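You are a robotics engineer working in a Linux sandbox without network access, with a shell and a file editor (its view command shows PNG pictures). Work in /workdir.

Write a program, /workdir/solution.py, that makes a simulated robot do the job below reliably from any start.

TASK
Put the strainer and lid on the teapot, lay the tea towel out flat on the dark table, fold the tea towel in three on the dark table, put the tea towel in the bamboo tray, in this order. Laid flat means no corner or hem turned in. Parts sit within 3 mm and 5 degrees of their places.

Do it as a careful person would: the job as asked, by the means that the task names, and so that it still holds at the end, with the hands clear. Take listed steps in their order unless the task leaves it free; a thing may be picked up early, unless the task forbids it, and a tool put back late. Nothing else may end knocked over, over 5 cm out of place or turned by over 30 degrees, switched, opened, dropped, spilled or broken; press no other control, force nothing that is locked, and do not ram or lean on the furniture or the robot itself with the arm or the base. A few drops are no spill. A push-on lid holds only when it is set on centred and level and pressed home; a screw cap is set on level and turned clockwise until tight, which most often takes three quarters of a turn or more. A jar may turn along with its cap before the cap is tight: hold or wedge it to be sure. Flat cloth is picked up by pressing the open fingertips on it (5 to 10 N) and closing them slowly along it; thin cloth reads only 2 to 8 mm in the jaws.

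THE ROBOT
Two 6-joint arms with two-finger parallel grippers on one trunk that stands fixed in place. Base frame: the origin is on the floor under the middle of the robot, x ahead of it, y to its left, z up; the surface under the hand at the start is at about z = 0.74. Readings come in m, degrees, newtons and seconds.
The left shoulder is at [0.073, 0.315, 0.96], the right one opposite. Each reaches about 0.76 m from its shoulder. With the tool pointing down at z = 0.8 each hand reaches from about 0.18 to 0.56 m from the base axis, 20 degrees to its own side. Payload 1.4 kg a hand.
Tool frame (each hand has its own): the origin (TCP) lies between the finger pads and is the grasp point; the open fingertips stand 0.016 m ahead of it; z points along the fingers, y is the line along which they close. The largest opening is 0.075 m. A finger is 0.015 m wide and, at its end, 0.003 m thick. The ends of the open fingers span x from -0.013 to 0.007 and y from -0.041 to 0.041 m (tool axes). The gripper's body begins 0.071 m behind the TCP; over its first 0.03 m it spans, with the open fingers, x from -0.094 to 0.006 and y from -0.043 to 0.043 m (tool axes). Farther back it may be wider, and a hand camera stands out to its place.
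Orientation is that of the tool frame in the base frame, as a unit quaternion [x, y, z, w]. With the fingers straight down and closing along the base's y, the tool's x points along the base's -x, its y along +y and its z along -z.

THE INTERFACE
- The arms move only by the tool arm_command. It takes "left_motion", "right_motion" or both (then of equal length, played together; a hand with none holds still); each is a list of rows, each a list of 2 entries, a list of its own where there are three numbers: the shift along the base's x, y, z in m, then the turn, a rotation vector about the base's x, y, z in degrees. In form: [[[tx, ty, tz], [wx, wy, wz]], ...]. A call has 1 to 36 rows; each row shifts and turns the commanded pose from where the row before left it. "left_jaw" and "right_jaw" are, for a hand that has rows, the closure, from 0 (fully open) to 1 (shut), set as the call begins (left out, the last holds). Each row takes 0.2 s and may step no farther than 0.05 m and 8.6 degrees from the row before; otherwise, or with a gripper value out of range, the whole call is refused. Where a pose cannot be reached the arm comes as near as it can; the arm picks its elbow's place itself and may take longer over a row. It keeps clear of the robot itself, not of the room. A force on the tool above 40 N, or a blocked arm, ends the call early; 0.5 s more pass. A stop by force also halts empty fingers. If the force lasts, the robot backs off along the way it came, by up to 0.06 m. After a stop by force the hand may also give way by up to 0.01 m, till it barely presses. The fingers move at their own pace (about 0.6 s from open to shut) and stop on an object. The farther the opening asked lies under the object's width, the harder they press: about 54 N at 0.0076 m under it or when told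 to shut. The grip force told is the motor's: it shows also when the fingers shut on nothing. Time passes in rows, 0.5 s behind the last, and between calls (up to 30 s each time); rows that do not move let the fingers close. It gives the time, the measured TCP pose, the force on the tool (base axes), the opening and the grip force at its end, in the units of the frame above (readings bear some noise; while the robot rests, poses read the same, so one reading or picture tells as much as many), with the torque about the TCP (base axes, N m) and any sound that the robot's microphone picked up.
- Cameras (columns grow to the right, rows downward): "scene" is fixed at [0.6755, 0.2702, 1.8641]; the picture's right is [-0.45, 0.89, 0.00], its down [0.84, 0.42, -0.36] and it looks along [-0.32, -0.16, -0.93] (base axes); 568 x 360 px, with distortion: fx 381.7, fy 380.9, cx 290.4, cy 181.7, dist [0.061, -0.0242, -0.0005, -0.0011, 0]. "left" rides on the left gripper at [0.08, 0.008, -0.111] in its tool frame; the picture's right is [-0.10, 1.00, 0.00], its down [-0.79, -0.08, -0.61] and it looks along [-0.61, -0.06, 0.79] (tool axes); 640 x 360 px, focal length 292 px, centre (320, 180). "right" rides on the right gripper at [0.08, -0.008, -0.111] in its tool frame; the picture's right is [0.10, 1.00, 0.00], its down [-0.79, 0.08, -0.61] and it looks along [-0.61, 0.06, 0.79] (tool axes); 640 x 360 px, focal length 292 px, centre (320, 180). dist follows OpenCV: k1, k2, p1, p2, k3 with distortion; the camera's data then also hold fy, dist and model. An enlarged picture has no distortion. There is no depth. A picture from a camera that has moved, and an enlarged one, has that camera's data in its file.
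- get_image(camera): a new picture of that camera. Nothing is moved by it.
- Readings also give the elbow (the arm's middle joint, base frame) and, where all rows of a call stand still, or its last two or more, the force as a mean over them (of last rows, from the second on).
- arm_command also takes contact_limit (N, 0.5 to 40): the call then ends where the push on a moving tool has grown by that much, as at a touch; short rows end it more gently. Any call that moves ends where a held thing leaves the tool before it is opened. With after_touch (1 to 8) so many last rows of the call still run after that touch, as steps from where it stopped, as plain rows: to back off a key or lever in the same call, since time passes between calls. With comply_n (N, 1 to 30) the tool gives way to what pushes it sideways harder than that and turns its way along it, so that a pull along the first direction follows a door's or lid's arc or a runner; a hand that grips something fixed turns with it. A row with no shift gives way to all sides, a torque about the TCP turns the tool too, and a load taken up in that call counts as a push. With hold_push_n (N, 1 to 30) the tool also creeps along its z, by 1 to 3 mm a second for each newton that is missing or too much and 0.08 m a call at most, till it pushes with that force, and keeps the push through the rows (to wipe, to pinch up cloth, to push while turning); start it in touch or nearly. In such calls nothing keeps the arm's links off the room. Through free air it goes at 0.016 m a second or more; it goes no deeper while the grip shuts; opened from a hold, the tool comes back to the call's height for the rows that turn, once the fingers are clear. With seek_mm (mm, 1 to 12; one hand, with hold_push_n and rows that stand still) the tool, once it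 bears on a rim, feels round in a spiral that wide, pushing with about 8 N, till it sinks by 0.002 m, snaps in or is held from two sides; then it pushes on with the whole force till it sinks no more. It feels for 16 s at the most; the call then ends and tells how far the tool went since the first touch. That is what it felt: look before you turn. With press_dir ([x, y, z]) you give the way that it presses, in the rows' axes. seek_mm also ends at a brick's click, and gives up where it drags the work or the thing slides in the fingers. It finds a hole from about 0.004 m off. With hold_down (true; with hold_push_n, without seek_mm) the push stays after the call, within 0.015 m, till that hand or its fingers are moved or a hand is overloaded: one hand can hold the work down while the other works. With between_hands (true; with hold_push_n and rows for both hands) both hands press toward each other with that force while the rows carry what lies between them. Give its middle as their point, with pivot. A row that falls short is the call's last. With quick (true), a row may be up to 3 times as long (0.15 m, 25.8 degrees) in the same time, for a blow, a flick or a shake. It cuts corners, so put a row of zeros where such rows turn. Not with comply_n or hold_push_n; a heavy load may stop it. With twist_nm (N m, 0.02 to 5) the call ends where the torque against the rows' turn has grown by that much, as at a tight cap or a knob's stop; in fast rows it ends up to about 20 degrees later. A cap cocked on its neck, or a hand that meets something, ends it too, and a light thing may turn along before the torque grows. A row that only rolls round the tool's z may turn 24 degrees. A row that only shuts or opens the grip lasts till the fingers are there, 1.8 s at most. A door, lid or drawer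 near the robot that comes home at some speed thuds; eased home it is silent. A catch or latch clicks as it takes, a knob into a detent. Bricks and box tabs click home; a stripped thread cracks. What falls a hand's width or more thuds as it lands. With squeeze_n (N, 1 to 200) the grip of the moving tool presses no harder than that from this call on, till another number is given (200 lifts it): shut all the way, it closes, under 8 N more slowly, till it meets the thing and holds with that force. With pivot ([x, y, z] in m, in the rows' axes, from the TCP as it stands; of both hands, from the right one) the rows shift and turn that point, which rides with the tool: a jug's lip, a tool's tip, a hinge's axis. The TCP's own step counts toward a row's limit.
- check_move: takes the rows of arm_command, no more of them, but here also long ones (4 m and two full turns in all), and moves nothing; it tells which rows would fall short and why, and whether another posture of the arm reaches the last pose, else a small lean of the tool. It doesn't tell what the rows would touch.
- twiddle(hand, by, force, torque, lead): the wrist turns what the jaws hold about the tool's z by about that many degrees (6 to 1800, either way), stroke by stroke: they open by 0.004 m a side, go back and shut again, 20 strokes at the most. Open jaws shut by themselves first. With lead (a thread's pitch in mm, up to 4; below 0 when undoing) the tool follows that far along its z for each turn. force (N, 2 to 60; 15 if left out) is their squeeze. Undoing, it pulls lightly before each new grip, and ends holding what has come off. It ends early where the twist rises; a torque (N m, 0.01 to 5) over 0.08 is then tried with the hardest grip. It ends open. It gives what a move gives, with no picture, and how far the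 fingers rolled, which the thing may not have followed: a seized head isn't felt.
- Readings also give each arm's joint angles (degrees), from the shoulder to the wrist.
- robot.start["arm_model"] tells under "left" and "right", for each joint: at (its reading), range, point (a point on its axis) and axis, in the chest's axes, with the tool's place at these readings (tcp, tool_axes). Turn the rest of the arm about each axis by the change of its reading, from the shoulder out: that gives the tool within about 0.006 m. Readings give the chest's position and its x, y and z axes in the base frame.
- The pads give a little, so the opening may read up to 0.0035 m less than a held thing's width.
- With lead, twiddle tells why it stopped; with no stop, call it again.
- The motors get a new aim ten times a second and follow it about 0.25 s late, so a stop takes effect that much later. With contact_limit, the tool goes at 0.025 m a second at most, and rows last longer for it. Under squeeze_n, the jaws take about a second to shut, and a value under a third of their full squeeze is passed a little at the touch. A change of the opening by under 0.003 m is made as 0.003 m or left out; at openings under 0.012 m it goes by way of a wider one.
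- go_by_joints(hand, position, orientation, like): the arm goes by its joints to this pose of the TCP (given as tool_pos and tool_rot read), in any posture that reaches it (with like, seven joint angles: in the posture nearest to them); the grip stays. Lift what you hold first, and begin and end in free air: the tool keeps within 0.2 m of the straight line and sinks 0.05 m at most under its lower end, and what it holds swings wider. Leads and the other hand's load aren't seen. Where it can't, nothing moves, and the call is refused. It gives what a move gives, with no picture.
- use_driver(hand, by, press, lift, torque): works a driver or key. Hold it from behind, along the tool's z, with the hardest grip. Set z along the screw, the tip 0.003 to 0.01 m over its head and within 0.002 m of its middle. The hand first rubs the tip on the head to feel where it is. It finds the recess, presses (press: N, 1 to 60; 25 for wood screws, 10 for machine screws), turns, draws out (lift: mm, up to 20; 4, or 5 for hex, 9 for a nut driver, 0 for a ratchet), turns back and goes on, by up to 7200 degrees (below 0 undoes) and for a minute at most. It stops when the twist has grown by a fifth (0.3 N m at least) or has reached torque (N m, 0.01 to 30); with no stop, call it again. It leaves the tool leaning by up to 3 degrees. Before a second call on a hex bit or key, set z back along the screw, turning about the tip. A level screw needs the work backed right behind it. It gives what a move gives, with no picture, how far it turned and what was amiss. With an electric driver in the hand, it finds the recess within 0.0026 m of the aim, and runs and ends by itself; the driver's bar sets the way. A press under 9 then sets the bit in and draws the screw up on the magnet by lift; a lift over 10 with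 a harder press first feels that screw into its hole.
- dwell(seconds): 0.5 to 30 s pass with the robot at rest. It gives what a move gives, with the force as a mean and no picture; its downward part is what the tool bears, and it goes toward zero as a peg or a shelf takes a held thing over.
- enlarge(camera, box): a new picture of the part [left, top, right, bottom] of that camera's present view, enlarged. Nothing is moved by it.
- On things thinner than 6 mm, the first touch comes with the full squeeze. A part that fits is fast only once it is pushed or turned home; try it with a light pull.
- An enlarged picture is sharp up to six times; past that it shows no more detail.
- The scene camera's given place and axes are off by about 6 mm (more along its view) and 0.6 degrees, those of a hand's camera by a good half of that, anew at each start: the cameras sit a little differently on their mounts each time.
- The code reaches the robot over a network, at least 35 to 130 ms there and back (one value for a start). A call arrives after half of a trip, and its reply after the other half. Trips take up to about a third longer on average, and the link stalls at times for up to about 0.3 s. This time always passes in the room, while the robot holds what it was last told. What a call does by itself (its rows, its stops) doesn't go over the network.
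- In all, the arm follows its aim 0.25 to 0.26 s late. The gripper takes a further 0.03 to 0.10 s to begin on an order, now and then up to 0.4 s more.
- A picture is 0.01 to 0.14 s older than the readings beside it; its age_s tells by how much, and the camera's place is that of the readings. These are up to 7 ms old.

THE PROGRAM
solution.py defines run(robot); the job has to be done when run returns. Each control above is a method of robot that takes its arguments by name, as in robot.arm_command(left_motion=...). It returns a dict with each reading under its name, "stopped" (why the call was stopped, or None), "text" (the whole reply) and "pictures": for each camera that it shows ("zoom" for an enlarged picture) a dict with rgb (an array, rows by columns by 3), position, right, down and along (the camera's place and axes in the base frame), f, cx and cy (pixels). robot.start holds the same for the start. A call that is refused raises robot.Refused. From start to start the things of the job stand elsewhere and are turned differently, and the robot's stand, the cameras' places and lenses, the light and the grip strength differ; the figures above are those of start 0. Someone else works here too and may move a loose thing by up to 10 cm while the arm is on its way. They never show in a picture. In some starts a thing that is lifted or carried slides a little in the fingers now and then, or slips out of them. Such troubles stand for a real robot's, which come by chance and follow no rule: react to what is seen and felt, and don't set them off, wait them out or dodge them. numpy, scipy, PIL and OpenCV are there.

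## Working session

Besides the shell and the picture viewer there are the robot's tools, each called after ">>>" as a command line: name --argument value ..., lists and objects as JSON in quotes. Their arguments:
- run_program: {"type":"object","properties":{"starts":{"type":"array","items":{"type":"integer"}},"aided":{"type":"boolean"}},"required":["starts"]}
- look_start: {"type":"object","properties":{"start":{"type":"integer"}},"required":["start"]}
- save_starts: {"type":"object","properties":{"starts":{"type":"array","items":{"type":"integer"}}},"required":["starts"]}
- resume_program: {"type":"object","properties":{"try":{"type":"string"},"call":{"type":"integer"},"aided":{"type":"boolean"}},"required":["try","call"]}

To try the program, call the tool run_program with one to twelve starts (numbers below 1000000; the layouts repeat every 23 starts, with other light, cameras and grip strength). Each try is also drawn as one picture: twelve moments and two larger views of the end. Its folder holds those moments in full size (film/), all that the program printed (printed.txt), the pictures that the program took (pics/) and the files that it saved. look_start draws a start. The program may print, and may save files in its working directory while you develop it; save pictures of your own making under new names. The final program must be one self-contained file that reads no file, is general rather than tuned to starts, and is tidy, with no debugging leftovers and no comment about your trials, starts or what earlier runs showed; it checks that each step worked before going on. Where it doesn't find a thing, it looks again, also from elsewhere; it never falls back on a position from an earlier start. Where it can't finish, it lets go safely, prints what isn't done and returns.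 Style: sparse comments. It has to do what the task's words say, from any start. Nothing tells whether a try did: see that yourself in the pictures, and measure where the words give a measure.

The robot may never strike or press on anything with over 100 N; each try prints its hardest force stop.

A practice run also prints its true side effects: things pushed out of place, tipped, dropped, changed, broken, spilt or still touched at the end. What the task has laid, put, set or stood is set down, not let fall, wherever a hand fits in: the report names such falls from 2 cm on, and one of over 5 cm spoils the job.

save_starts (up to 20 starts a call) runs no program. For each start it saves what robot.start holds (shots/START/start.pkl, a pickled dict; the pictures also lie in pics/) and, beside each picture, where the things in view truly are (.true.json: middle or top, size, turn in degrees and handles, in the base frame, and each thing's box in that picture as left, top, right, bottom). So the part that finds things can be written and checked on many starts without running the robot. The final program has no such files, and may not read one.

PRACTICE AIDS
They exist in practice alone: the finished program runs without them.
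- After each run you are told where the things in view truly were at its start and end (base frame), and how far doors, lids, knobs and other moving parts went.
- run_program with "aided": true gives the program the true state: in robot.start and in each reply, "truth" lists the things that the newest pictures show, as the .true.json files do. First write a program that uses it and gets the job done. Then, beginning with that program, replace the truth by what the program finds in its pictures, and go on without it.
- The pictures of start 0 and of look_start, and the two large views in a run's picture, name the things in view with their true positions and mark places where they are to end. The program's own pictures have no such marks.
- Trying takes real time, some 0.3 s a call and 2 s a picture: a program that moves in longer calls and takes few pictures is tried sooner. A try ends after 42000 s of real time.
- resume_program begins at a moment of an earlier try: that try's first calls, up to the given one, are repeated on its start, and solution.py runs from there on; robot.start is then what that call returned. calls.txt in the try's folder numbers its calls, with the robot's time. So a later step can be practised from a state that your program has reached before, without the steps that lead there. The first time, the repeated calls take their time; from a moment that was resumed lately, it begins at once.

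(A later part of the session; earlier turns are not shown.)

```bash
cd /workdir; ls; wc -l src/*.py exp/_dev.py
```

```text
build.py
dev.py
ed.py
exp
lg.sh
mont.py
pics
runs
sheet.py
shots
solution.py
src
start0
t1.py
t10.py
t11.py
t12.py
t13.py
t14.py
t15.py
t16.py
t17.py
t18.py
t19.py
t2.py
t20.py
t21.py
t22.py
t23.py
t24.py
t25.py
t26.py
t27.py
t28.py
t29.py
t3.py
t30.py
t31.py
t32.py
t33.py
t34.py
t35.py
t36.py
t37.py
t38.py
t39.py
t4.py
t40.py
t41.py
t42.py
t43.py
t44.py
t45.py
t46.py
t47.py
t48.py
t49.py
t5.py
t50.py
t51.py
t52.py
t53.py
t54.py
t55.py
t6.py
t7.py
t8.py
t9.py
t_ik.py
tags.py
tmp
  201 src/a_base.py
  194 src/b_see.py
  189 src/c_rig.py
  218 src/d_room.py
  135 src/e_round.py
  118 src/e_shape.py
  283 src/f_teapot.py
  359 src/f_towel.py
   14 src/z_run.py
  100 exp/_dev.py
 1811 total
```

```bash
cd /workdir; cat src/f_towel.py
```

```text
class Towel:
    """Spreads, folds and stows the towel."""

    HOVER = TABLE + 0.12
    LET_GO = 0.045
    THIRD = 0.133
    PINCHES = (0.015, 90), (0.012, 0), (0.027, 90)

    def __init__(self, rig, room, planner):
        self.rig, self.room, self.planner = rig, room, planner
        self.grips, self.missed = {}, []
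        self.luck = np.random.default_rng(1)

    def find(self):
        """The towel as it lies, with the hands out of the way; it looks again with them elsewhere."""
        for way in range(3):
            self.planner.park(way=way)
            if shape := self.look():
                return shape
        raise Failure("the tea towel is not to be seen")

    def look(self):
        whole = self.rig.look("scene")
        if not self.grips:
            self.room.survey(whole)
        grid = Grid([0.05, -0.9], [0.95, 0.9], 0.004)
        blue = whole.sample(Colours(whole.rgb, 0.6).blue.astype(np.float32), grid.points()) > 0.5
        parts = blobs(morph(morph(blue, cv2.MORPH_CLOSE, 5), cv2.MORPH_OPEN, 2), 200)
        if not parts:
            return None
        cells = grid.place(np.argwhere(morph(parts[0], cv2.MORPH_DILATE, 10)))
        view = self.rig.close_up("scene", np.c_[cells, np.full(len(cells), TABLE)])
        shape = Shape(view, Grid(cells.min(0), cells.max(0), 0.001))
        return shape if shape.area > 0.005 else None

    def ways(self, corner):
        """Ways to pinch a corner, each a place and the line along which the fingers close."""
        return [(corner.tip + inset * corner.inward, heading(bearing(corner.inward) + angle)) for inset, angle in self.PINCHES]

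    def pinch(self, ways, closure=0.5, slack=30.0, least=0.0008, press=6):
        """Pinches the cloth up with each hand named, trying its ways in turn; lets go if one hand has no luck."""
        rig, spots = self.rig, {}

        def pose(h, z):
            floor = TABLE + 0.006 * (self.room.off_tray(spots[h][0]) < 0)
            return at(spots[h][0], floor + z) - TIP * rots[h][:, 2], rots[h]

        def pressed(h):
            pos, rot = pose(h, -0.006)
            return pos - rig.arms[h].give(pos, rot, press * UP), rot

        for k, tries in enumerate(zip(*ways.values())):
            hands = [h for h in ways if h not in self.grips]
            spots.update({h: way for h, way in zip(ways, tries) if h in hands})
            rots, jaws = self.planner.grips(spots, slack)[0], dict.fromkeys(hands, closure)
            if k:
                rig.move({h: [(rig.pos(h) + 0.015 * UP, rig.rot(h))] for h in hands}, step=0.04)
            elif self.planner.travel({h: (at(spots[h][0], self.HOVER), rots[h]) for h in hands}, jaws=jaws):
                for h in hands:
                    rig.sight(h)
            else:
                break
            rig.move({h: [pose(h, 0.022)] for h in hands}, step=0.04, jaws=jaws)
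            rig.settle(hands)
            rig.move({h: [pose(h, 0), pressed(h)] for h in hands}, step=0.012)
            self.shot(hands, k, 'open')
            rig.jaws(dict.fromkeys(hands, 1), rows=2)
            self.shot(hands, k, 'shut')
            self.grips.update({h: rots[h] for h in hands if rig.width(h) >= least})
            if len(self.grips) == len(ways):
                self.missed = []
                return True
        self.missed += [spots[h][0] for h in ways if h not in self.grips]
        self.grips = rots
        self.release()
        return False

    def holds(self):
        return all(self.rig.width(h) > 0.0005 for h in self.grips)

    def release(self):
        hands, self.grips = list(self.grips), {}
        self.rig.jaws(dict.fromkeys(hands, 0.3))
        self.rig.settle(hands)
        self.rig.shift({h: 0.05 * UP for h in hands}, step=0.025)

    def carry(self, tips, ends, **options):
        """Takes the held cloth along a path, going on after a stop unless it has slipped."""
        for _ in range(3):
            stopped = self.planner.follow(tips, ends, **options)
            if not self.holds():
                break
            gaps = np.max([norm(np.array(points) - self.rig.tip(h)) for h, points in tips.items()], 0)
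            if not stopped or gaps[-1] < 0.02:
                return
            tips = {h: points[min(gaps.argmin() + 1, len(points) - 1):] for h, points in tips.items()}
        raise Mishap

    def put_down(self):
        """Lowers whatever is still held and lets go."""
        rig = self.rig
        for h in [h for h in self.grips if rig.width(h) <= 0.0005]:
            del self.grips[h]
            rig.jaws({h: 0.3})
        if self.grips:
            spots = self.plot(list(self.grips), 0.2 * (len(self.grips) - 1), 0.2, 0.2, 0.1, range(-90, 91, 30))[0]
            idle = [h for h in HANDS if h not in self.grips]
            if idle:
                self.planner.park(idle)
            self.planner.follow({h: [at(p, max(rig.tip(h)[2], TABLE + 0.1)), at(p, TABLE + 0.02)] for h, p in spots.items()}, self.grips)
            self.release()

    def stretch(self):
        """Draws the hands apart until the cloth is taut, eases off, and returns its span."""
        rig = self.rig
        rig.settle()
        while self.holds():
            line = rig.tip("left") - rig.tip("right")
            lag = (rig.aim["left"][0] - rig.aim["right"][0] - rig.reading("left")[0] + rig.reading("right")[0]) @ unit(line)
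            if lag > 0.026:
                by = unit(line) * (lag - 0.004) / 2
                rig.shift({"left": -by, "right": by})
                rig.settle()
            if lag > 0.026 or norm(line) > 0.42 or rig.shift({h: SIDE[h] * 0.018 * unit(line) for h in HANDS}):
                return norm(rig.tip("left") - rig.tip("right"))
        raise Mishap

    def reach(self, hand, spot, most=0.52):
        radius = norm(spot - self.rig.arms[hand].base)
        return (over(radius, most, 0.06) + over(radius, most - 0.2, 0.5) + over(-radius, -0.25, 0.06)
                + over(-spot[..., 0], -0.26, 0.025))

    def access(self, hand, spot):
        """The cost of pinching or letting go at a place."""
        return (self.reach(hand, spot) + over(-self.room.off_things(spot), -0.07, 0.04)
                + over(-abs(self.room.off_tray(spot)), -0.03, 0.025) + over(-self.room.on_table(spot), -0.02, 0.012))

    def plot(self, hands, span, run, width, border, angles, extra=None):
        """Where to lay hanging cloth: the hands' last places and the way in which it trails."""
        room = self.room
        x, y, angle = np.meshgrid(room.near + np.arange(0.025, 0.43, 0.015), np.arange(-0.6, 0.61, 0.015), list(angles))
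        middle, trail = np.c_[x.ravel(), y.ravel()], heading(angle.ravel())
        across = left_of(trail) * np.sign(trail[:, :1])
        cost = 0
        for h in hands:
            spot = middle + SIDE[h] * span / 2 * across
            cost = cost + self.access(h, spot) + self.reach(h, spot + trail * run, 0.7)
        for spot, radius, _ in room.solids():
            a, b = dot(spot - middle, trail), dot(spot - middle, across)
            gap = np.hypot(np.maximum(abs(a - run / 2) - run / 2, 0), np.maximum(abs(b) - width / 2, 0)) - radius
            cost = cost + over(-gap, -0.04, 0.025)
        keep = np.argsort(cost)[:6000]
        middle, trail, across, cost = middle[keep], trail[keep], across[keep], cost[keep]
        cover = [(a, b) for a in np.linspace(0, run, 9) for b in np.linspace(-width / 2, width / 2, 5)]
        cloth = middle[:, None] + np.array(cover) @ np.stack([trail, across], 1)
        cost = cost + over(-room.on_table(cloth).min(1), -border, 0.015)
        k = (cost + (extra(middle, trail, room.off_tray(cloth)) if extra else 0)).argmin()
        return {h: middle[k] + SIDE[h] * span / 2 * across[k] for h in hands}, trail[k]

    def far_reach(self, spots, shift):
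        """The cost of holding the towel high up, a shift away from the hands' places."""
        return sum(over(norm(p + shift - self.rig.arms[h].base), 0.73, 0.012) + over((p + shift)[..., 0], self.room.far - 0.06, 0.012)
                   for h, p in spots.items())

    def flat_plot(self, span):
        """The place for laying the towel flat by a short hem."""
        def extra(middle, trail, tray):
            spots = {h: middle + SIDE[h] * span / 2 * left_of(trail) for h in HANDS}
            return ((1 - trail[:, 0]) / 0.03 + over(-tray.min(1), -0.04, 0.02) + 0.5 * self.far_reach(spots, 0.42 * trail)
                    + sum(over(-p[:, 0], -0.285, 0.025) for p in spots.values()))

        return self.plot(HANDS, span, 0.4, 0.3, 0.04, range(-12, 13, 4), extra)

    def diagonal_plot(self, span):
        """The place for laying the towel, doubled along a diagonal, so that a short hem is easy to take next."""
        def extra(middle, trail, tray):
            onward = []
            for h in HANDS:
                end, peak = (middle - SIDE[h] * a * left_of(trail) + b * trail for a, b in ((span / 2, 0), (span / 2 - 0.15, 0.22)))
                onward.append(self.access(h, end) + self.access(OTHER[h], peak) + over(-self.planner.off_arm(h, end, peak), -0.23, 0.03))
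            return np.min(onward, 0) + (tray < 0).mean(1)

        return self.plot(HANDS, span, 0.27, span + 0.03, 0.015, range(140, 221, 10), extra)

    def turned(self, was, now):
        """The hands' turns that keep each pinch as it was made when the cloth's direction changes."""
        return {h: turn([0, 0, bearing(now[h]) - bearing(was[h])]) @ rot for h, rot in self.grips.items()}

    def sweep(self, spots, trail, way, ends, **options):
        """Carries the cloth through points given by distance along the trail and height."""
        self.carry({h: [at(p + trail * a, TABLE + z) for a, z in way] for h, p in spots.items()}, ends, **options)

    def lay(self, spots, trail, length, drag, ends, floor=0.0):
        """Lowers hanging cloth while drawing it along, and lets go."""
        self.sweep(spots, trail, [(length + drag, length + 0.03 + floor)], ends)
        self.rig.call("dwell", seconds=0.8)
        way = np.array([(length + drag - 0.08, length - 0.03), (drag + 0.07, 0.07), (0.03, 0.04), (0, 0.008)])
        self.sweep(spots, trail, way + [0, floor], ends, step=0.04)
        self.release()

    def lay_flat(self, span, was):
        """Takes the towel, hanging by a short hem, out as far as the arms reach and lays it back toward the robot."""
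        spots, trail = self.flat_plot(span)
        ends = self.turned(was, {h: trail - SIDE[h] * left_of(trail) for h in HANDS})
        runs = np.arange(0.39, 0.451, 0.005)
        run = max(runs[self.far_reach(spots, trail * runs[:, None]) < 0.5], default=0.39)
        self.sweep(spots, trail, [(run, 0.425)], ends, ease=5)
        self.snap('hung')
        way = np.array([(0.85, 0.385), (0.6, 0.3), (0.31, 0.2), (0.11, 0.1), (0, self.LET_GO)]) * [run, 1]
        self.sweep(spots, trail, way, ends, step=0.04, ease=2)
        self.snap('low')
        self.release()

    def trail_out(self, hand, corner):
        """Hangs the towel by one corner and trails it out on the table."""
        def extra(middle, trail, tray):
            return self.access(OTHER[hand], middle + trail * 0.47) + 0.5 * (tray < 0).mean(1)

        spots, trail = self.plot([hand], 0, 0.5, 0.2, 0.05, -SIDE[hand] * np.arange(45, 136, 15), extra)
        ends = self.turned({hand: corner.inward}, {hand: trail})
        start = spots[hand] + trail * 0.5
        self.carry({hand: [at(corner.tip, TABLE + 0.15), at((corner.tip + start) / 2, TABLE + 0.45)]}, ends)
        self.lay(spots, trail, 0.47, 0.03, ends)

    def spread_by(self, corners):
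        """Hangs the towel between two corners, feels which they are, and lays it down."""
        was = {h: c.inward for h, c in corners.items()}
        spots, trail = self.flat_plot(min(norm(corners["left"].tip - corners["right"].tip) - 0.05, 0.27))
        apart = min(norm(corners["left"].tip - corners["right"].tip) - 0.05, 0.38)
        middle = (spots["left"] + spots["right"]) / 2 + 0.1 * trail
        self.carry({h: [at(self.rig.tip(h), TABLE + 0.1), at(middle + [0, SIDE[h] * apart / 2], TABLE + 0.42)] for h in HANDS},
                   self.turned(was, {h: [0.8, -SIDE[h]] for h in HANDS}))
        span = self.stretch()
        if span < 0.33:
            return self.lay_flat(span, was)
        if span < 0.415:
            spots, trail = self.plot(HANDS, span, 0.37, span + 0.03, 0.06, range(-30, 31, 10), lambda *plot: 2 * (plot[2] < 0).mean(1))
            return self.lay(spots, trail, 0.29, 0.08, self.turned(was, {h: trail - SIDE[h] * left_of(trail) for h in HANDS}), 0.025)
        spots, trail = self.diagonal_plot(span)
        self.lay(spots, trail, 0.23, 0.11, self.turned(was, {h: SIDE[h] * left_of(trail) for h in HANDS}))

    def options(self, shape):
        """Corners for one hand or for both, with how much lifting them should open the towel."""
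        corners = shape.corners()
        corners = [c._replace(trust=max(c.trust, 0.8)) if any(norm(c.tip - d.tip) > 0.44 for d in corners) else c for c in corners]
        if shape.area > 0.085:
            corners = [c for c in corners if c.trust > 0.6]
            corners += [c for c in shape.box_corners() if all(norm(c.tip - d.tip) > 0.03 for d in corners)]
        extent = norm(shape.hull - shape.middle).max()
        for h in HANDS:
            edge = shape.outline[self.access(h, shape.outline).argmin()]
            for c in corners + [Corner(edge, unit(shape.about(edge, 0.04).mean(0) - edge), 0, False)]:
                yield (0.2 * c.trust + 0.1 * norm(c.tip - shape.middle) / extent) * np.interp(shape.area, [0.035, 0.06], [1, 0.3]), {h: c}
        crumpled = np.interp(shape.area, [0.048, 0.058], [1, 0])
        for a, b in itertools.permutations(corners, 2):
            apart = norm(a.tip - b.tip)
            if shape.area < 0.027 or apart < 0.19 or a.tip[1] < b.tip[1] - 0.08:
                continue
            behind = (shape.cells - a.tip) @ left_of(unit(a.tip - b.tip))
            astride = np.interp(min((behind > 0.02).sum(), (behind < -0.02).sum()) * shape.grid.cell ** 2, [0.0003, 0.0015], [0, 1])
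            if apart < 0.33:
                worth = np.interp(apart, [0.19, 0.24], [0.4, 1]) * (1.6 if shape.hemmed(a, b) else 1 - 0.7 * astride * (1 - crumpled))
                worth *= np.interp(behind.mean(), [0, 0.06], [1, 0.7])
            elif apart < 0.44:
                worth = 0.1 + 0.65 * max(crumpled, astride * (shape.area < 0.064))
            else:
                worth = 0.2 + 0.5 * max(crumpled, astride)
            yield worth * a.trust * b.trust, {"left": a, "right": b}

    def choose(self, shape):
        def burden(pick):
            return sum(0.15 * self.access(h, self.ways(c)[0][0]) + 0.1 * sum(norm(c.tip - p) < 0.04 for p in self.missed)
                       for h, c in pick.items())

        options = sorted(((worth - burden(pick), pick) for worth, pick in self.options(shape)), key=lambda o: -o[0])[:10]
        return max(options, key=lambda o: o[0] + self.luck.normal(0, 0.015)
                   - 0.06 * self.planner.grips({h: self.ways(c)[0] for h, c in o[1].items()})[1])[1]

    def open_up(self, shape):
        pick = self.choose(shape)
        if self.pinch({h: self.ways(c) for h, c in pick.items()}):
            self.spread_by(pick) if len(pick) == 2 else self.trail_out(*pick.popitem())

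    def fold(self, shape):
        """Lifts the near hem and lays the towel back and forth in three layers."""
        axis = shape.box()[1]
        corners = {h: Corner(tip, unit(axis - SIDE[h] * left_of(axis)), 1, True) for h, tip in shape.ends(-axis).items()}
        if not self.pinch({h: self.ways(c) for h, c in corners.items()}):
            return False
        half = norm(corners["left"].tip - corners["right"].tip) / 2 - 0.014
        middle = (corners["left"].tip + corners["right"].tip) / 2 + 0.011 * axis
        middle = middle + axis * (max(self.room.near, 0.25) + 0.02 - middle[0])
        self.sweep({h: middle + SIDE[h] * half * left_of(axis) for h in HANDS}, axis, [(0.01, 0.06), (0, 0.245)], self.grips, step=0.035)
        shape = self.look()
        if shape is None:
            raise Mishap
        far = shape.ends(axis)
        across = unit(far["left"] - far["right"])
        if abs(norm(far["left"] - far["right"]) - 0.29) > 0.03:
            raise Mishap
        hem = {h: (far["left"] + far["right"]) / 2 + SIDE[h] * half * across for h in HANDS}
        way = [(self.THIRD - 0.01, 0.255), (-0.02, 0.115), (0.02, 0.1), (self.THIRD - 0.04, 0.045), (self.THIRD - 0.011, 0.018)]
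        self.sweep(hem, left_of(across), way, self.grips, step=0.03)
        self.release()
        return True

    def lies_ready(self, shape):
        """Whether flat cloth lies free on the table, with its near hem within reach of both hands."""
        room, axis = self.room, shape.box()[1]
        free = min(room.on_table(shape.hull).min(), room.off_tray(shape.outline).min(), room.off_things(shape.outline).min())
        return free > 0 and axis[0] > 0.9 and all(self.access(h, tip + 0.012 * axis) < 2.5 for h, tip in shape.ends(-axis).items())

    def folded(self, shape):
        _, _, length, width = shape.box()
        return 0.255 < length < 0.33 and 0.11 < width < 0.175 and 0.031 < shape.area < 0.05

    def stowed(self, shape):
        return self.folded(shape) and self.room.off_tray(shape.hull).max() < 0.002

    def stow(self, shape, variant=0):
        """Hangs the folded towel by all layers of one end and lays it along the tray."""
        middle, axis, length, _ = shape.box()
        axis = axis * np.sign(axis[1])
        end = middle - axis * length / 2
        spot = end + 0.026 * axis
        if not self.pinch({"right": ([(spot, left_of(axis)), (spot, axis)] * 3)[variant:variant + 4]}, 0, 12, 0.0068, 9):
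            return False
        self.snap('pinched')
        centre, trail, _ = self.room.tray
        spots = {"right": centre - 0.125 * trail}
        ends = self.turned({"right": axis}, {"right": trail})
        self.carry({"right": [at(spot + 0.01 * axis, TABLE + 0.1), at(spot + 0.05 * axis, TABLE + 0.32)]}, self.grips, step=0.035)
        self.snap('hung')
        self.lay(spots, trail, 0.28, 0.06, ends, floor=0.006)
        return True

    def finish(self, seconds):
        """Does whichever step the towel's state calls for, until it lies folded in the tray."""
        stage = "laid out flat"
        while self.rig.state["t"] < seconds:
            shape = self.find()
            try:
                if stage != "laid out flat" and self.stowed(shape):
                    return
                if stage != "laid out flat" and self.folded(shape):
                    stage = "put in the tray"
                    self.stow(shape, self.variant)
                    continue
                stage, faults = "laid out flat", shape.faults()
                if faults == [] and self.lies_ready(shape):
                    stage = "folded"
                    self.fold(shape)
                else:
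                    self.open_up(shape)
            except Mishap:
                self.put_down()
        raise Failure(f"the tea towel is not {stage}")
```

```bash
cd /workdir; cat src/a_base.py src/c_rig.py
```

```text
"""Closes the teapot, then spreads, folds and stows the tea towel."""
import collections
import copy
import itertools

import cv2
import numpy as np
from scipy import linalg, ndimage, optimize
from scipy.spatial.transform import Rotation, Slerp

HANDS = ("left", "right")
OTHER = {"left": "right", "right": "left"}
SIDE = {"left": 1, "right": -1}
UP = np.array([0.0, 0.0, 1.0])
TIP = 0.016
TABLE = 0.74


class Failure(Exception):
    """A step can't be finished."""


class Mishap(Exception):
    """A move went wrong; the step can be tried again."""


def unit(v):
    v = np.asarray(v, float)
    return v / (np.linalg.norm(v, axis=-1, keepdims=True) + 1e-12)


def norm(v):
    return np.linalg.norm(v, axis=-1)


def dot(a, b):
    return (a * b).sum(-1)


def left_of(v):
    return np.stack([-v[..., 1], v[..., 0]], -1)


def at(xy, z):
    return np.array([xy[0], xy[1], z], float)


def heading(deg):
    return np.stack([np.cos(np.radians(deg)), np.sin(np.radians(deg))], -1)


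def bearing(v):
    return float(np.degrees(np.arctan2(v[1], v[0])))


def over(value, limit, scale):
    """A cost that is zero up to the limit and one a scale beyond it."""
    return (np.maximum(0, (value - limit) / scale)) ** 2


def wrap(deg):
    return (deg + 180.0) % 360.0 - 180.0


def turn(rotvec_deg):
    return Rotation.from_rotvec(rotvec_deg, degrees=True).as_matrix()


def turn_of(matrix):
    return Rotation.from_matrix(matrix).as_rotvec(degrees=True)


def tool(yaw=0.0, lean=0.0, roll=0.0):
    """Fingers down, leaning toward the heading yaw, closing across it."""
    return turn([0, 0, yaw]) @ turn([0, 180 - lean, 0]) @ turn([roll, 0, 0])


def tilted(tilt, yaw):
    return at(np.sin(np.radians(tilt)) * heading(yaw), np.cos(np.radians(tilt)))


class View:
    """A picture and the pinhole camera that took it."""

    def __init__(self, pic):
        self.rgb = np.ascontiguousarray(pic["rgb"], np.uint8)
        self.pos = np.array(pic["position"], float)
        u, _, vt = np.linalg.svd(np.column_stack([pic["right"], pic["down"], pic["along"]]))
        self.rot = u @ vt
        self.f = np.array([pic["f"], pic.get("fy", pic["f"])], float)
        self.c = np.array([pic["cx"], pic["cy"]], float) - 0.5
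        if "dist" in pic:
            k = np.array([[self.f[0], 0, self.c[0]], [0, self.f[1], self.c[1]], [0, 0, 1]])
            self.rgb = cv2.undistort(self.rgb, k, np.array(pic["dist"], float))

    def pixel(self, p):
        q = (np.asarray(p, float) - self.pos) @ self.rot
        return q[..., :2] / np.maximum(q[..., 2:], 1e-3) * self.f + self.c

    def ray(self, px):
        q = (np.asarray(px, float) - self.c) / self.f
        return np.concatenate([q, np.ones_like(q[..., :1])], -1) @ self.rot.T

    def point(self, px, z):
        d = self.ray(px)
        return self.pos + d * ((z - self.pos[2]) / np.minimum(d[..., 2], -1e-3))[..., None]

    def sample(self, image, points):
        px = self.pixel(points).astype(np.float32)
        return cv2.remap(image, px[..., 0], px[..., 1], cv2.INTER_LINEAR)

    def moved(self, error, pivot):
        """The same picture from a camera turned (degrees) about pivot and shifted (mm)."""
        view = copy.copy(self)
        r = turn(error[:3])
        view.rot, view.pos = r @ self.rot, pivot + r @ (self.pos - pivot) + error[3:] / 1000
        return view


class Grid:
    """A level raster on the table; rows run along x, columns along y."""

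    def __init__(self, low, high, cell):
        self.low, self.cell = np.array(low, float), cell
        self.shape = tuple(np.round((np.array(high) - self.low) / cell).astype(int))

    def points(self, z=TABLE):
        xy = self.place(np.indices(self.shape).transpose(1, 2, 0))
        return np.dstack([xy, np.full(self.shape, z)])

    def place(self, index):
        return self.low + np.asarray(index) * self.cell

    def index(self, p):
        return (np.asarray(p)[..., :2] - self.low) / self.cell

    def read(self, image, p):
        u = self.index(p)
        return ndimage.map_coordinates(image, [u[..., 0].ravel(), u[..., 1].ravel()], order=1).reshape(u.shape[:-1])


class Arm:
    """Closed-form kinematics, with the dimensions taken from the robot's arm model."""

    STIFFNESS = np.array([80, 80, 80, 20, 20, 20])

    def __init__(self, model, chest):
        p = np.array(model["point"]) + chest
        axis = np.array(model["axis"])
        axes = np.array(model["tool_axes"]).T
        self.base = p[0, :2]
        self.side = np.sign(axis[0, 2])
        self.shoulder = np.array([norm(p[1, :2] - p[0, :2]), p[1, 2]])
        self.upper, self.fore = norm(p[3] - p[1]), norm(p[4] - p[3])
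        centre = p[5] + axis[5] * ((p[6] - p[5]) @ axis[5])
        self.link = norm(centre - p[4])
        self.wrist = axes.T @ (centre - np.array(model["tcp"]) - chest)
        bend = np.degrees(np.arccos(unit(p[3] - p[1]) @ unit(p[4] - p[3])))
        self.kink = model["at"][3] - bend
        self.range = np.array(model["range"])[[0, 1, 3, 4, 5, 6]]
        self.range[2, 0] = -180

    def solve(self, pos, rot):
        """For one pose or many: joint angles, the joints' axes and places, and the reach to spare."""
        x, y, z = np.moveaxis(rot, -1, 0)
        w = pos + rot @ self.wrist
        out = unit((w - at(self.base, 0)) * [1, 1, 0])
        across = np.cross(UP, out)
        pitch = np.arctan2(dot(z, out), z[..., 2]) % (2 * np.pi)

        def pitched(angle):
            return np.sin(angle)[..., None] * out + np.cos(angle)[..., None] * UP

        shoulder = at(self.base, self.shoulder[1]) + out * self.shoulder[0]
        d = w - self.link * pitched(pitch) - shoulder
        c = np.clip((dot(d, d) - self.upper ** 2 - self.fore ** 2) / (2 * self.upper * self.fore), -1, 1)
        bend = np.arccos(c)
        lift = np.arctan2(dot(d, out), d[..., 2]) - np.arctan2(self.fore * np.sin(bend), self.upper + self.fore * c)
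        hinge = pitched(pitch - np.pi / 2)
        q = np.degrees(np.stack([self.side * np.arctan2(out[..., 1], out[..., 0]), lift, bend, pitch - lift - bend,
                                 np.arccos(np.clip(-dot(z, across), -1, 1)),
                                 np.arctan2(dot(y, hinge), -dot(x, hinge))], -1))
        q[..., 2:4] += [self.kink, -self.kink]
        axes = np.stack([0 * z + UP, across, across, across, hinge, z], -2)
        foot = 0 * w + at(self.base, 0)
        places = np.stack([foot, shoulder, shoulder + self.upper * pitched(lift), shoulder + d, w, w], -2)
        return q, axes, places, self.upper + self.fore - norm(d)

    def margin(self, pos, rot):
        """Joint angles, and the room to the nearest joint limit, full stretch or the trunk; 2 mm count as a degree."""
        q, axes, places, slack = self.solve(pos, rot)
        heel = places[..., 4, :] - 0.08 * axes[..., 4, :] + 0.03 * rot[..., 2]
        front = np.min([pos[..., 0] + 0.05, places[..., 4, 0], heel[..., 0] + 0.08], 0)
        slack = np.minimum(slack, 0.018 + front - np.interp(pos[..., 2], [0.8, 0.88], [0.282, 0.2]))
        return q, np.minimum(np.minimum(q - self.range[:, 0], self.range[:, 1] - q).min(-1), slack * 500)

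    def give(self, pos, rot, force):
        """How far the soft joints let the fingertips yield to a force on them."""
        _, axes, places, _ = self.solve(pos, rot)
        lever = np.cross(axes, pos + TIP * rot[:, 2] - places)
        return lever.T @ (lever @ force / self.STIFFNESS)


class Rig:
    """The robot, with hand poses and hand pictures in the scene camera's frame."""

    FINGERTIPS = np.array([[0.0055, -0.0404, TIP], [0.0055, 0.0404, TIP]])
    ASIDE = (62, 0.27), (72, 0.36), (10, 0.23)

    def __init__(self, robot):
        self.robot = robot
        self.state, self.latest = None, {}
        self.take_in(robot.start)
        chest = np.array(robot.start["chest position"])
        self.arms = {h: Arm(robot.start["arm_model"][h], chest) for h in HANDS}
        self.drift = {h: Drift(self.arms[h]) for h in HANDS}
        self.mount = {h: np.zeros(3) for h in HANDS}
        self.first = {name: (View(pic), self.latest.get(name)) for name, pic in robot.start["pictures"].items()}
        self.gains = {name: balance(view, name in HANDS) for name, (view, _) in self.first.items()}
        self.ground = Ground()
        self.aim = {h: self.reading(h) for h in HANDS}

    def take_in(self, reply):
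        self.state = reply
        for h in HANDS:
            self.latest[h] = np.array(reply[h + "_tool_pos"]), Rotation.from_quat(reply[h + "_tool_rot"]).as_matrix()

    def call(self, name, **args):
        reply = getattr(self.robot, name)(**args)
        if "left_tool_pos" in reply:
            self.take_in(reply)
        return reply

    def reading(self, hand):
        return self.latest[hand]

    def pose(self, hand):
        pos, rot = self.reading(hand)
        error = self.drift[hand].predict(pos, rot)[0]
        return pos + error[3:] / 1000, turn(error[:3]) @ rot

    def pos(self, hand):
        return self.pose(hand)[0]

    def tip(self, hand):
        pos, rot = self.pose(hand)
        return pos + TIP * rot[:, 2]

    def rot(self, hand):
        return self.pose(hand)[1]

    def as_read(self, hand, pos, rot):
        error = self.drift[hand].predict(pos, rot)[0]
        return pos - error[3:] / 1000, turn(-error[:3]) @ rot

    def force(self, hand):
        return np.array(self.state.get(hand + "_mean force") or self.state[hand + "_wrist_force"])

    def width(self, hand):
        return self.state[hand + "_gripper_width"]

    def picture(self, camera, box=None):
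        if box is None:
            view = View(self.call("get_image", camera=camera)["pictures"][camera])
        else:
            view = View(self.call("enlarge", camera=camera, box=[int(round(b)) for b in box])["pictures"]["zoom"])
        view.rgb = np.clip(view.rgb * self.gains[camera] + 0.5, 0, 255).astype(np.uint8)
        if camera in HANDS:
            first, (pos, rot) = self.first[camera]
            change = view.rot @ first.rot.T
            self.latest[camera] = view.pos + change @ (pos - first.pos), change @ rot
            view.pos = view.pos + change @ rot @ self.mount[camera]
        return view

    def placed(self, hand, view):
        pos, rot = self.reading(hand)
        return view.moved(self.drift[hand].predict(pos, rot)[0], pos)

    def look(self, camera, box=None):
        view = self.picture(camera, box)
        return self.placed(camera, view) if camera in HANDS else view

    def close_up(self, camera, points):
        """An enlarged picture that just holds the given points."""
        whole, then = self.first[camera]
        if camera in HANDS:
            pos, rot = self.pose(camera)
            points = then[0] + ((points - pos) @ rot - self.mount[camera]) @ then[1].T
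        px = whole.pixel(points).reshape(-1, 2)
        size = np.array(whole.rgb.shape[1::-1])
        half = size / 2 * np.clip((np.ptp(px, axis=0) / size).max(), 1 / 6, 1)
        middle = np.clip((px.min(0) + px.max(0)) / 2, half, size - half)
        return self.look(camera, np.r_[middle - half, middle + half])

    def learn(self, hand, view, pos, rot):
        mean, spread = self.drift[hand].predict(pos, rot)
        if found := self.ground.locate(view, pos, mean, spread * 2):
            self.drift[hand].add(pos, rot, *found)

    def sight(self, hand):
        """A hand picture that also refines where the hand is."""
        view = self.picture(hand)
        self.learn(hand, view, *self.reading(hand))
        return self.placed(hand, view)

    def fit_mount(self, hand, shots):
        tips = fingertips([view for view, _, _ in shots])
        if tips is None:
            return False
        view, pos, rot = shots[0]

        def residual(shift):
            return np.r_[(view.pixel(pos + (self.FINGERTIPS - shift / 1000) @ rot.T) - tips).ravel(), shift / 4]

        fit = optimize.least_squares(residual, np.zeros(3))
        if abs(fit.fun).max() > 3:
            return False
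        self.mount[hand] = self.mount[hand] + fit.x / 1000
        for view, _, rot in shots:
            view.pos = view.pos + rot @ fit.x / 1000
        return True

    def settle(self, hands=HANDS):
        """For hands at rest in free air: the next move starts from where they have got to."""
        self.aim.update({h: self.reading(h) for h in hands})

    def send(self, rows, jaws=None, **options):
        """Plays rows of any number; returns why they were stopped, if they were."""
        count = len(next(iter(rows.values())))
        for first in range(0, count, 36):
            args = {h + "_motion": [[np.round(t, 5).tolist(), np.round(w, 3).tolist()]
                                    for t, w in r[first:first + 36]] for h, r in rows.items()}
            args.update({h + "_jaw": float(j) for h, j in (jaws or {}).items()})
            reply = self.call("arm_command", **args, **options)
            stopped = reply["stopped"] or ("fell short" if "out of reach" in reply["text"] else None)
            if stopped:
                self.settle(rows)
                return stopped
            for h, r in rows.items():
                for t, w in r[first:first + 36]:
                    self.aim[h] = self.aim[h][0] + t, turn(w) @ self.aim[h][1]
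        return None

    def move(self, paths, step=0.048, swing=8.4, ease=1, jaws=None, **options):
        """Takes each hand through its poses (position, rotation), the hands in step, gaining and losing speed over ease rows."""
        keys = {h: [self.aim[h]] + [self.as_read(h, *pose) for pose in path] for h, path in paths.items()}
        places = {h: np.array([pos for pos, _ in k]) for h, k in keys.items()}
        turns = {h: Rotation.from_matrix([rot for _, rot in k]) for h, k in keys.items()}
        legs = np.max([np.maximum(norm(np.diff(places[h], axis=0)) / step,
                                  np.degrees((turns[h][1:] * turns[h][:-1].inv()).magnitude()) / swing) for h in keys], 0)
        clock = np.r_[0, np.cumsum(legs + 1e-6)]
        pace = np.cumsum(np.convolve(np.ones(int(np.ceil(clock[-1]))), np.ones(ease)))
        ticks = np.r_[0, pace / pace[-1] * clock[-1]]
        rows = {}
        for h in keys:
            spots = np.stack([np.interp(ticks, clock, c) for c in places[h].T], 1)
            rots = Slerp(clock, turns[h])(ticks)
            rows[h] = list(zip(np.diff(spots, axis=0), (rots[1:] * rots[:-1].inv()).as_rotvec(degrees=True)))
        return self.send(rows, jaws, **options)

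    def shift(self, shifts, step=0.02, **options):
        n = max(1, int(np.ceil(max(norm(by) for by in shifts.values()) / step)))
        return self.send({h: [(np.array(by) / n, np.zeros(3))] * n for h, by in shifts.items()}, **options)

    def jaws(self, closure, rows=1, **options):
        return self.send({h: [(np.zeros(3), np.zeros(3))] * rows for h in closure}, closure, **options)

    def polar(self, hand, angle, radius, z, lean=0.0):
        """A pose by its bearing (outward is positive) and distance from the arm's foot."""
        yaw = angle if hand == "left" else -angle
        return at(self.arms[hand].base + radius * heading(yaw), z), tool(yaw, lean)

    def rise(self, way=0):
        """Takes both hands aside, above anything on the table, to one of several places."""
        self.move({h: [self.polar(h, *self.ASIDE[way % 3], 0.98)] for h in HANDS})

    def calibrate(self):
        """Finds each hand camera's place from its fingertips, and each hand's from the table's grain."""
        for x in (0.35, 0.6):
            for y in (-0.35, 0.0, 0.35):
                self.ground.add(self.close_up("scene", Grid([x - 0.14, y - 0.18], [x + 0.28, y + 0.36], 0.02).points()[:15, :19]))
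        shots = {h: [] for h in HANDS}
        for angle, radius, z in ((10, 0.3, 0.97), (-10, 0.36, 0.93), (-25, 0.42, 0.9)):
            self.move({h: [self.polar(h, angle, radius, z)] for h in HANDS}, jaws=dict.fromkeys(HANDS, 0))
            for h in HANDS:
                shots[h].append((self.picture(h), *self.reading(h)))
        for h in HANDS:
            self.fit_mount(h, shots[h])
            for shot in shots[h]:
                self.learn(h, *shot)
```

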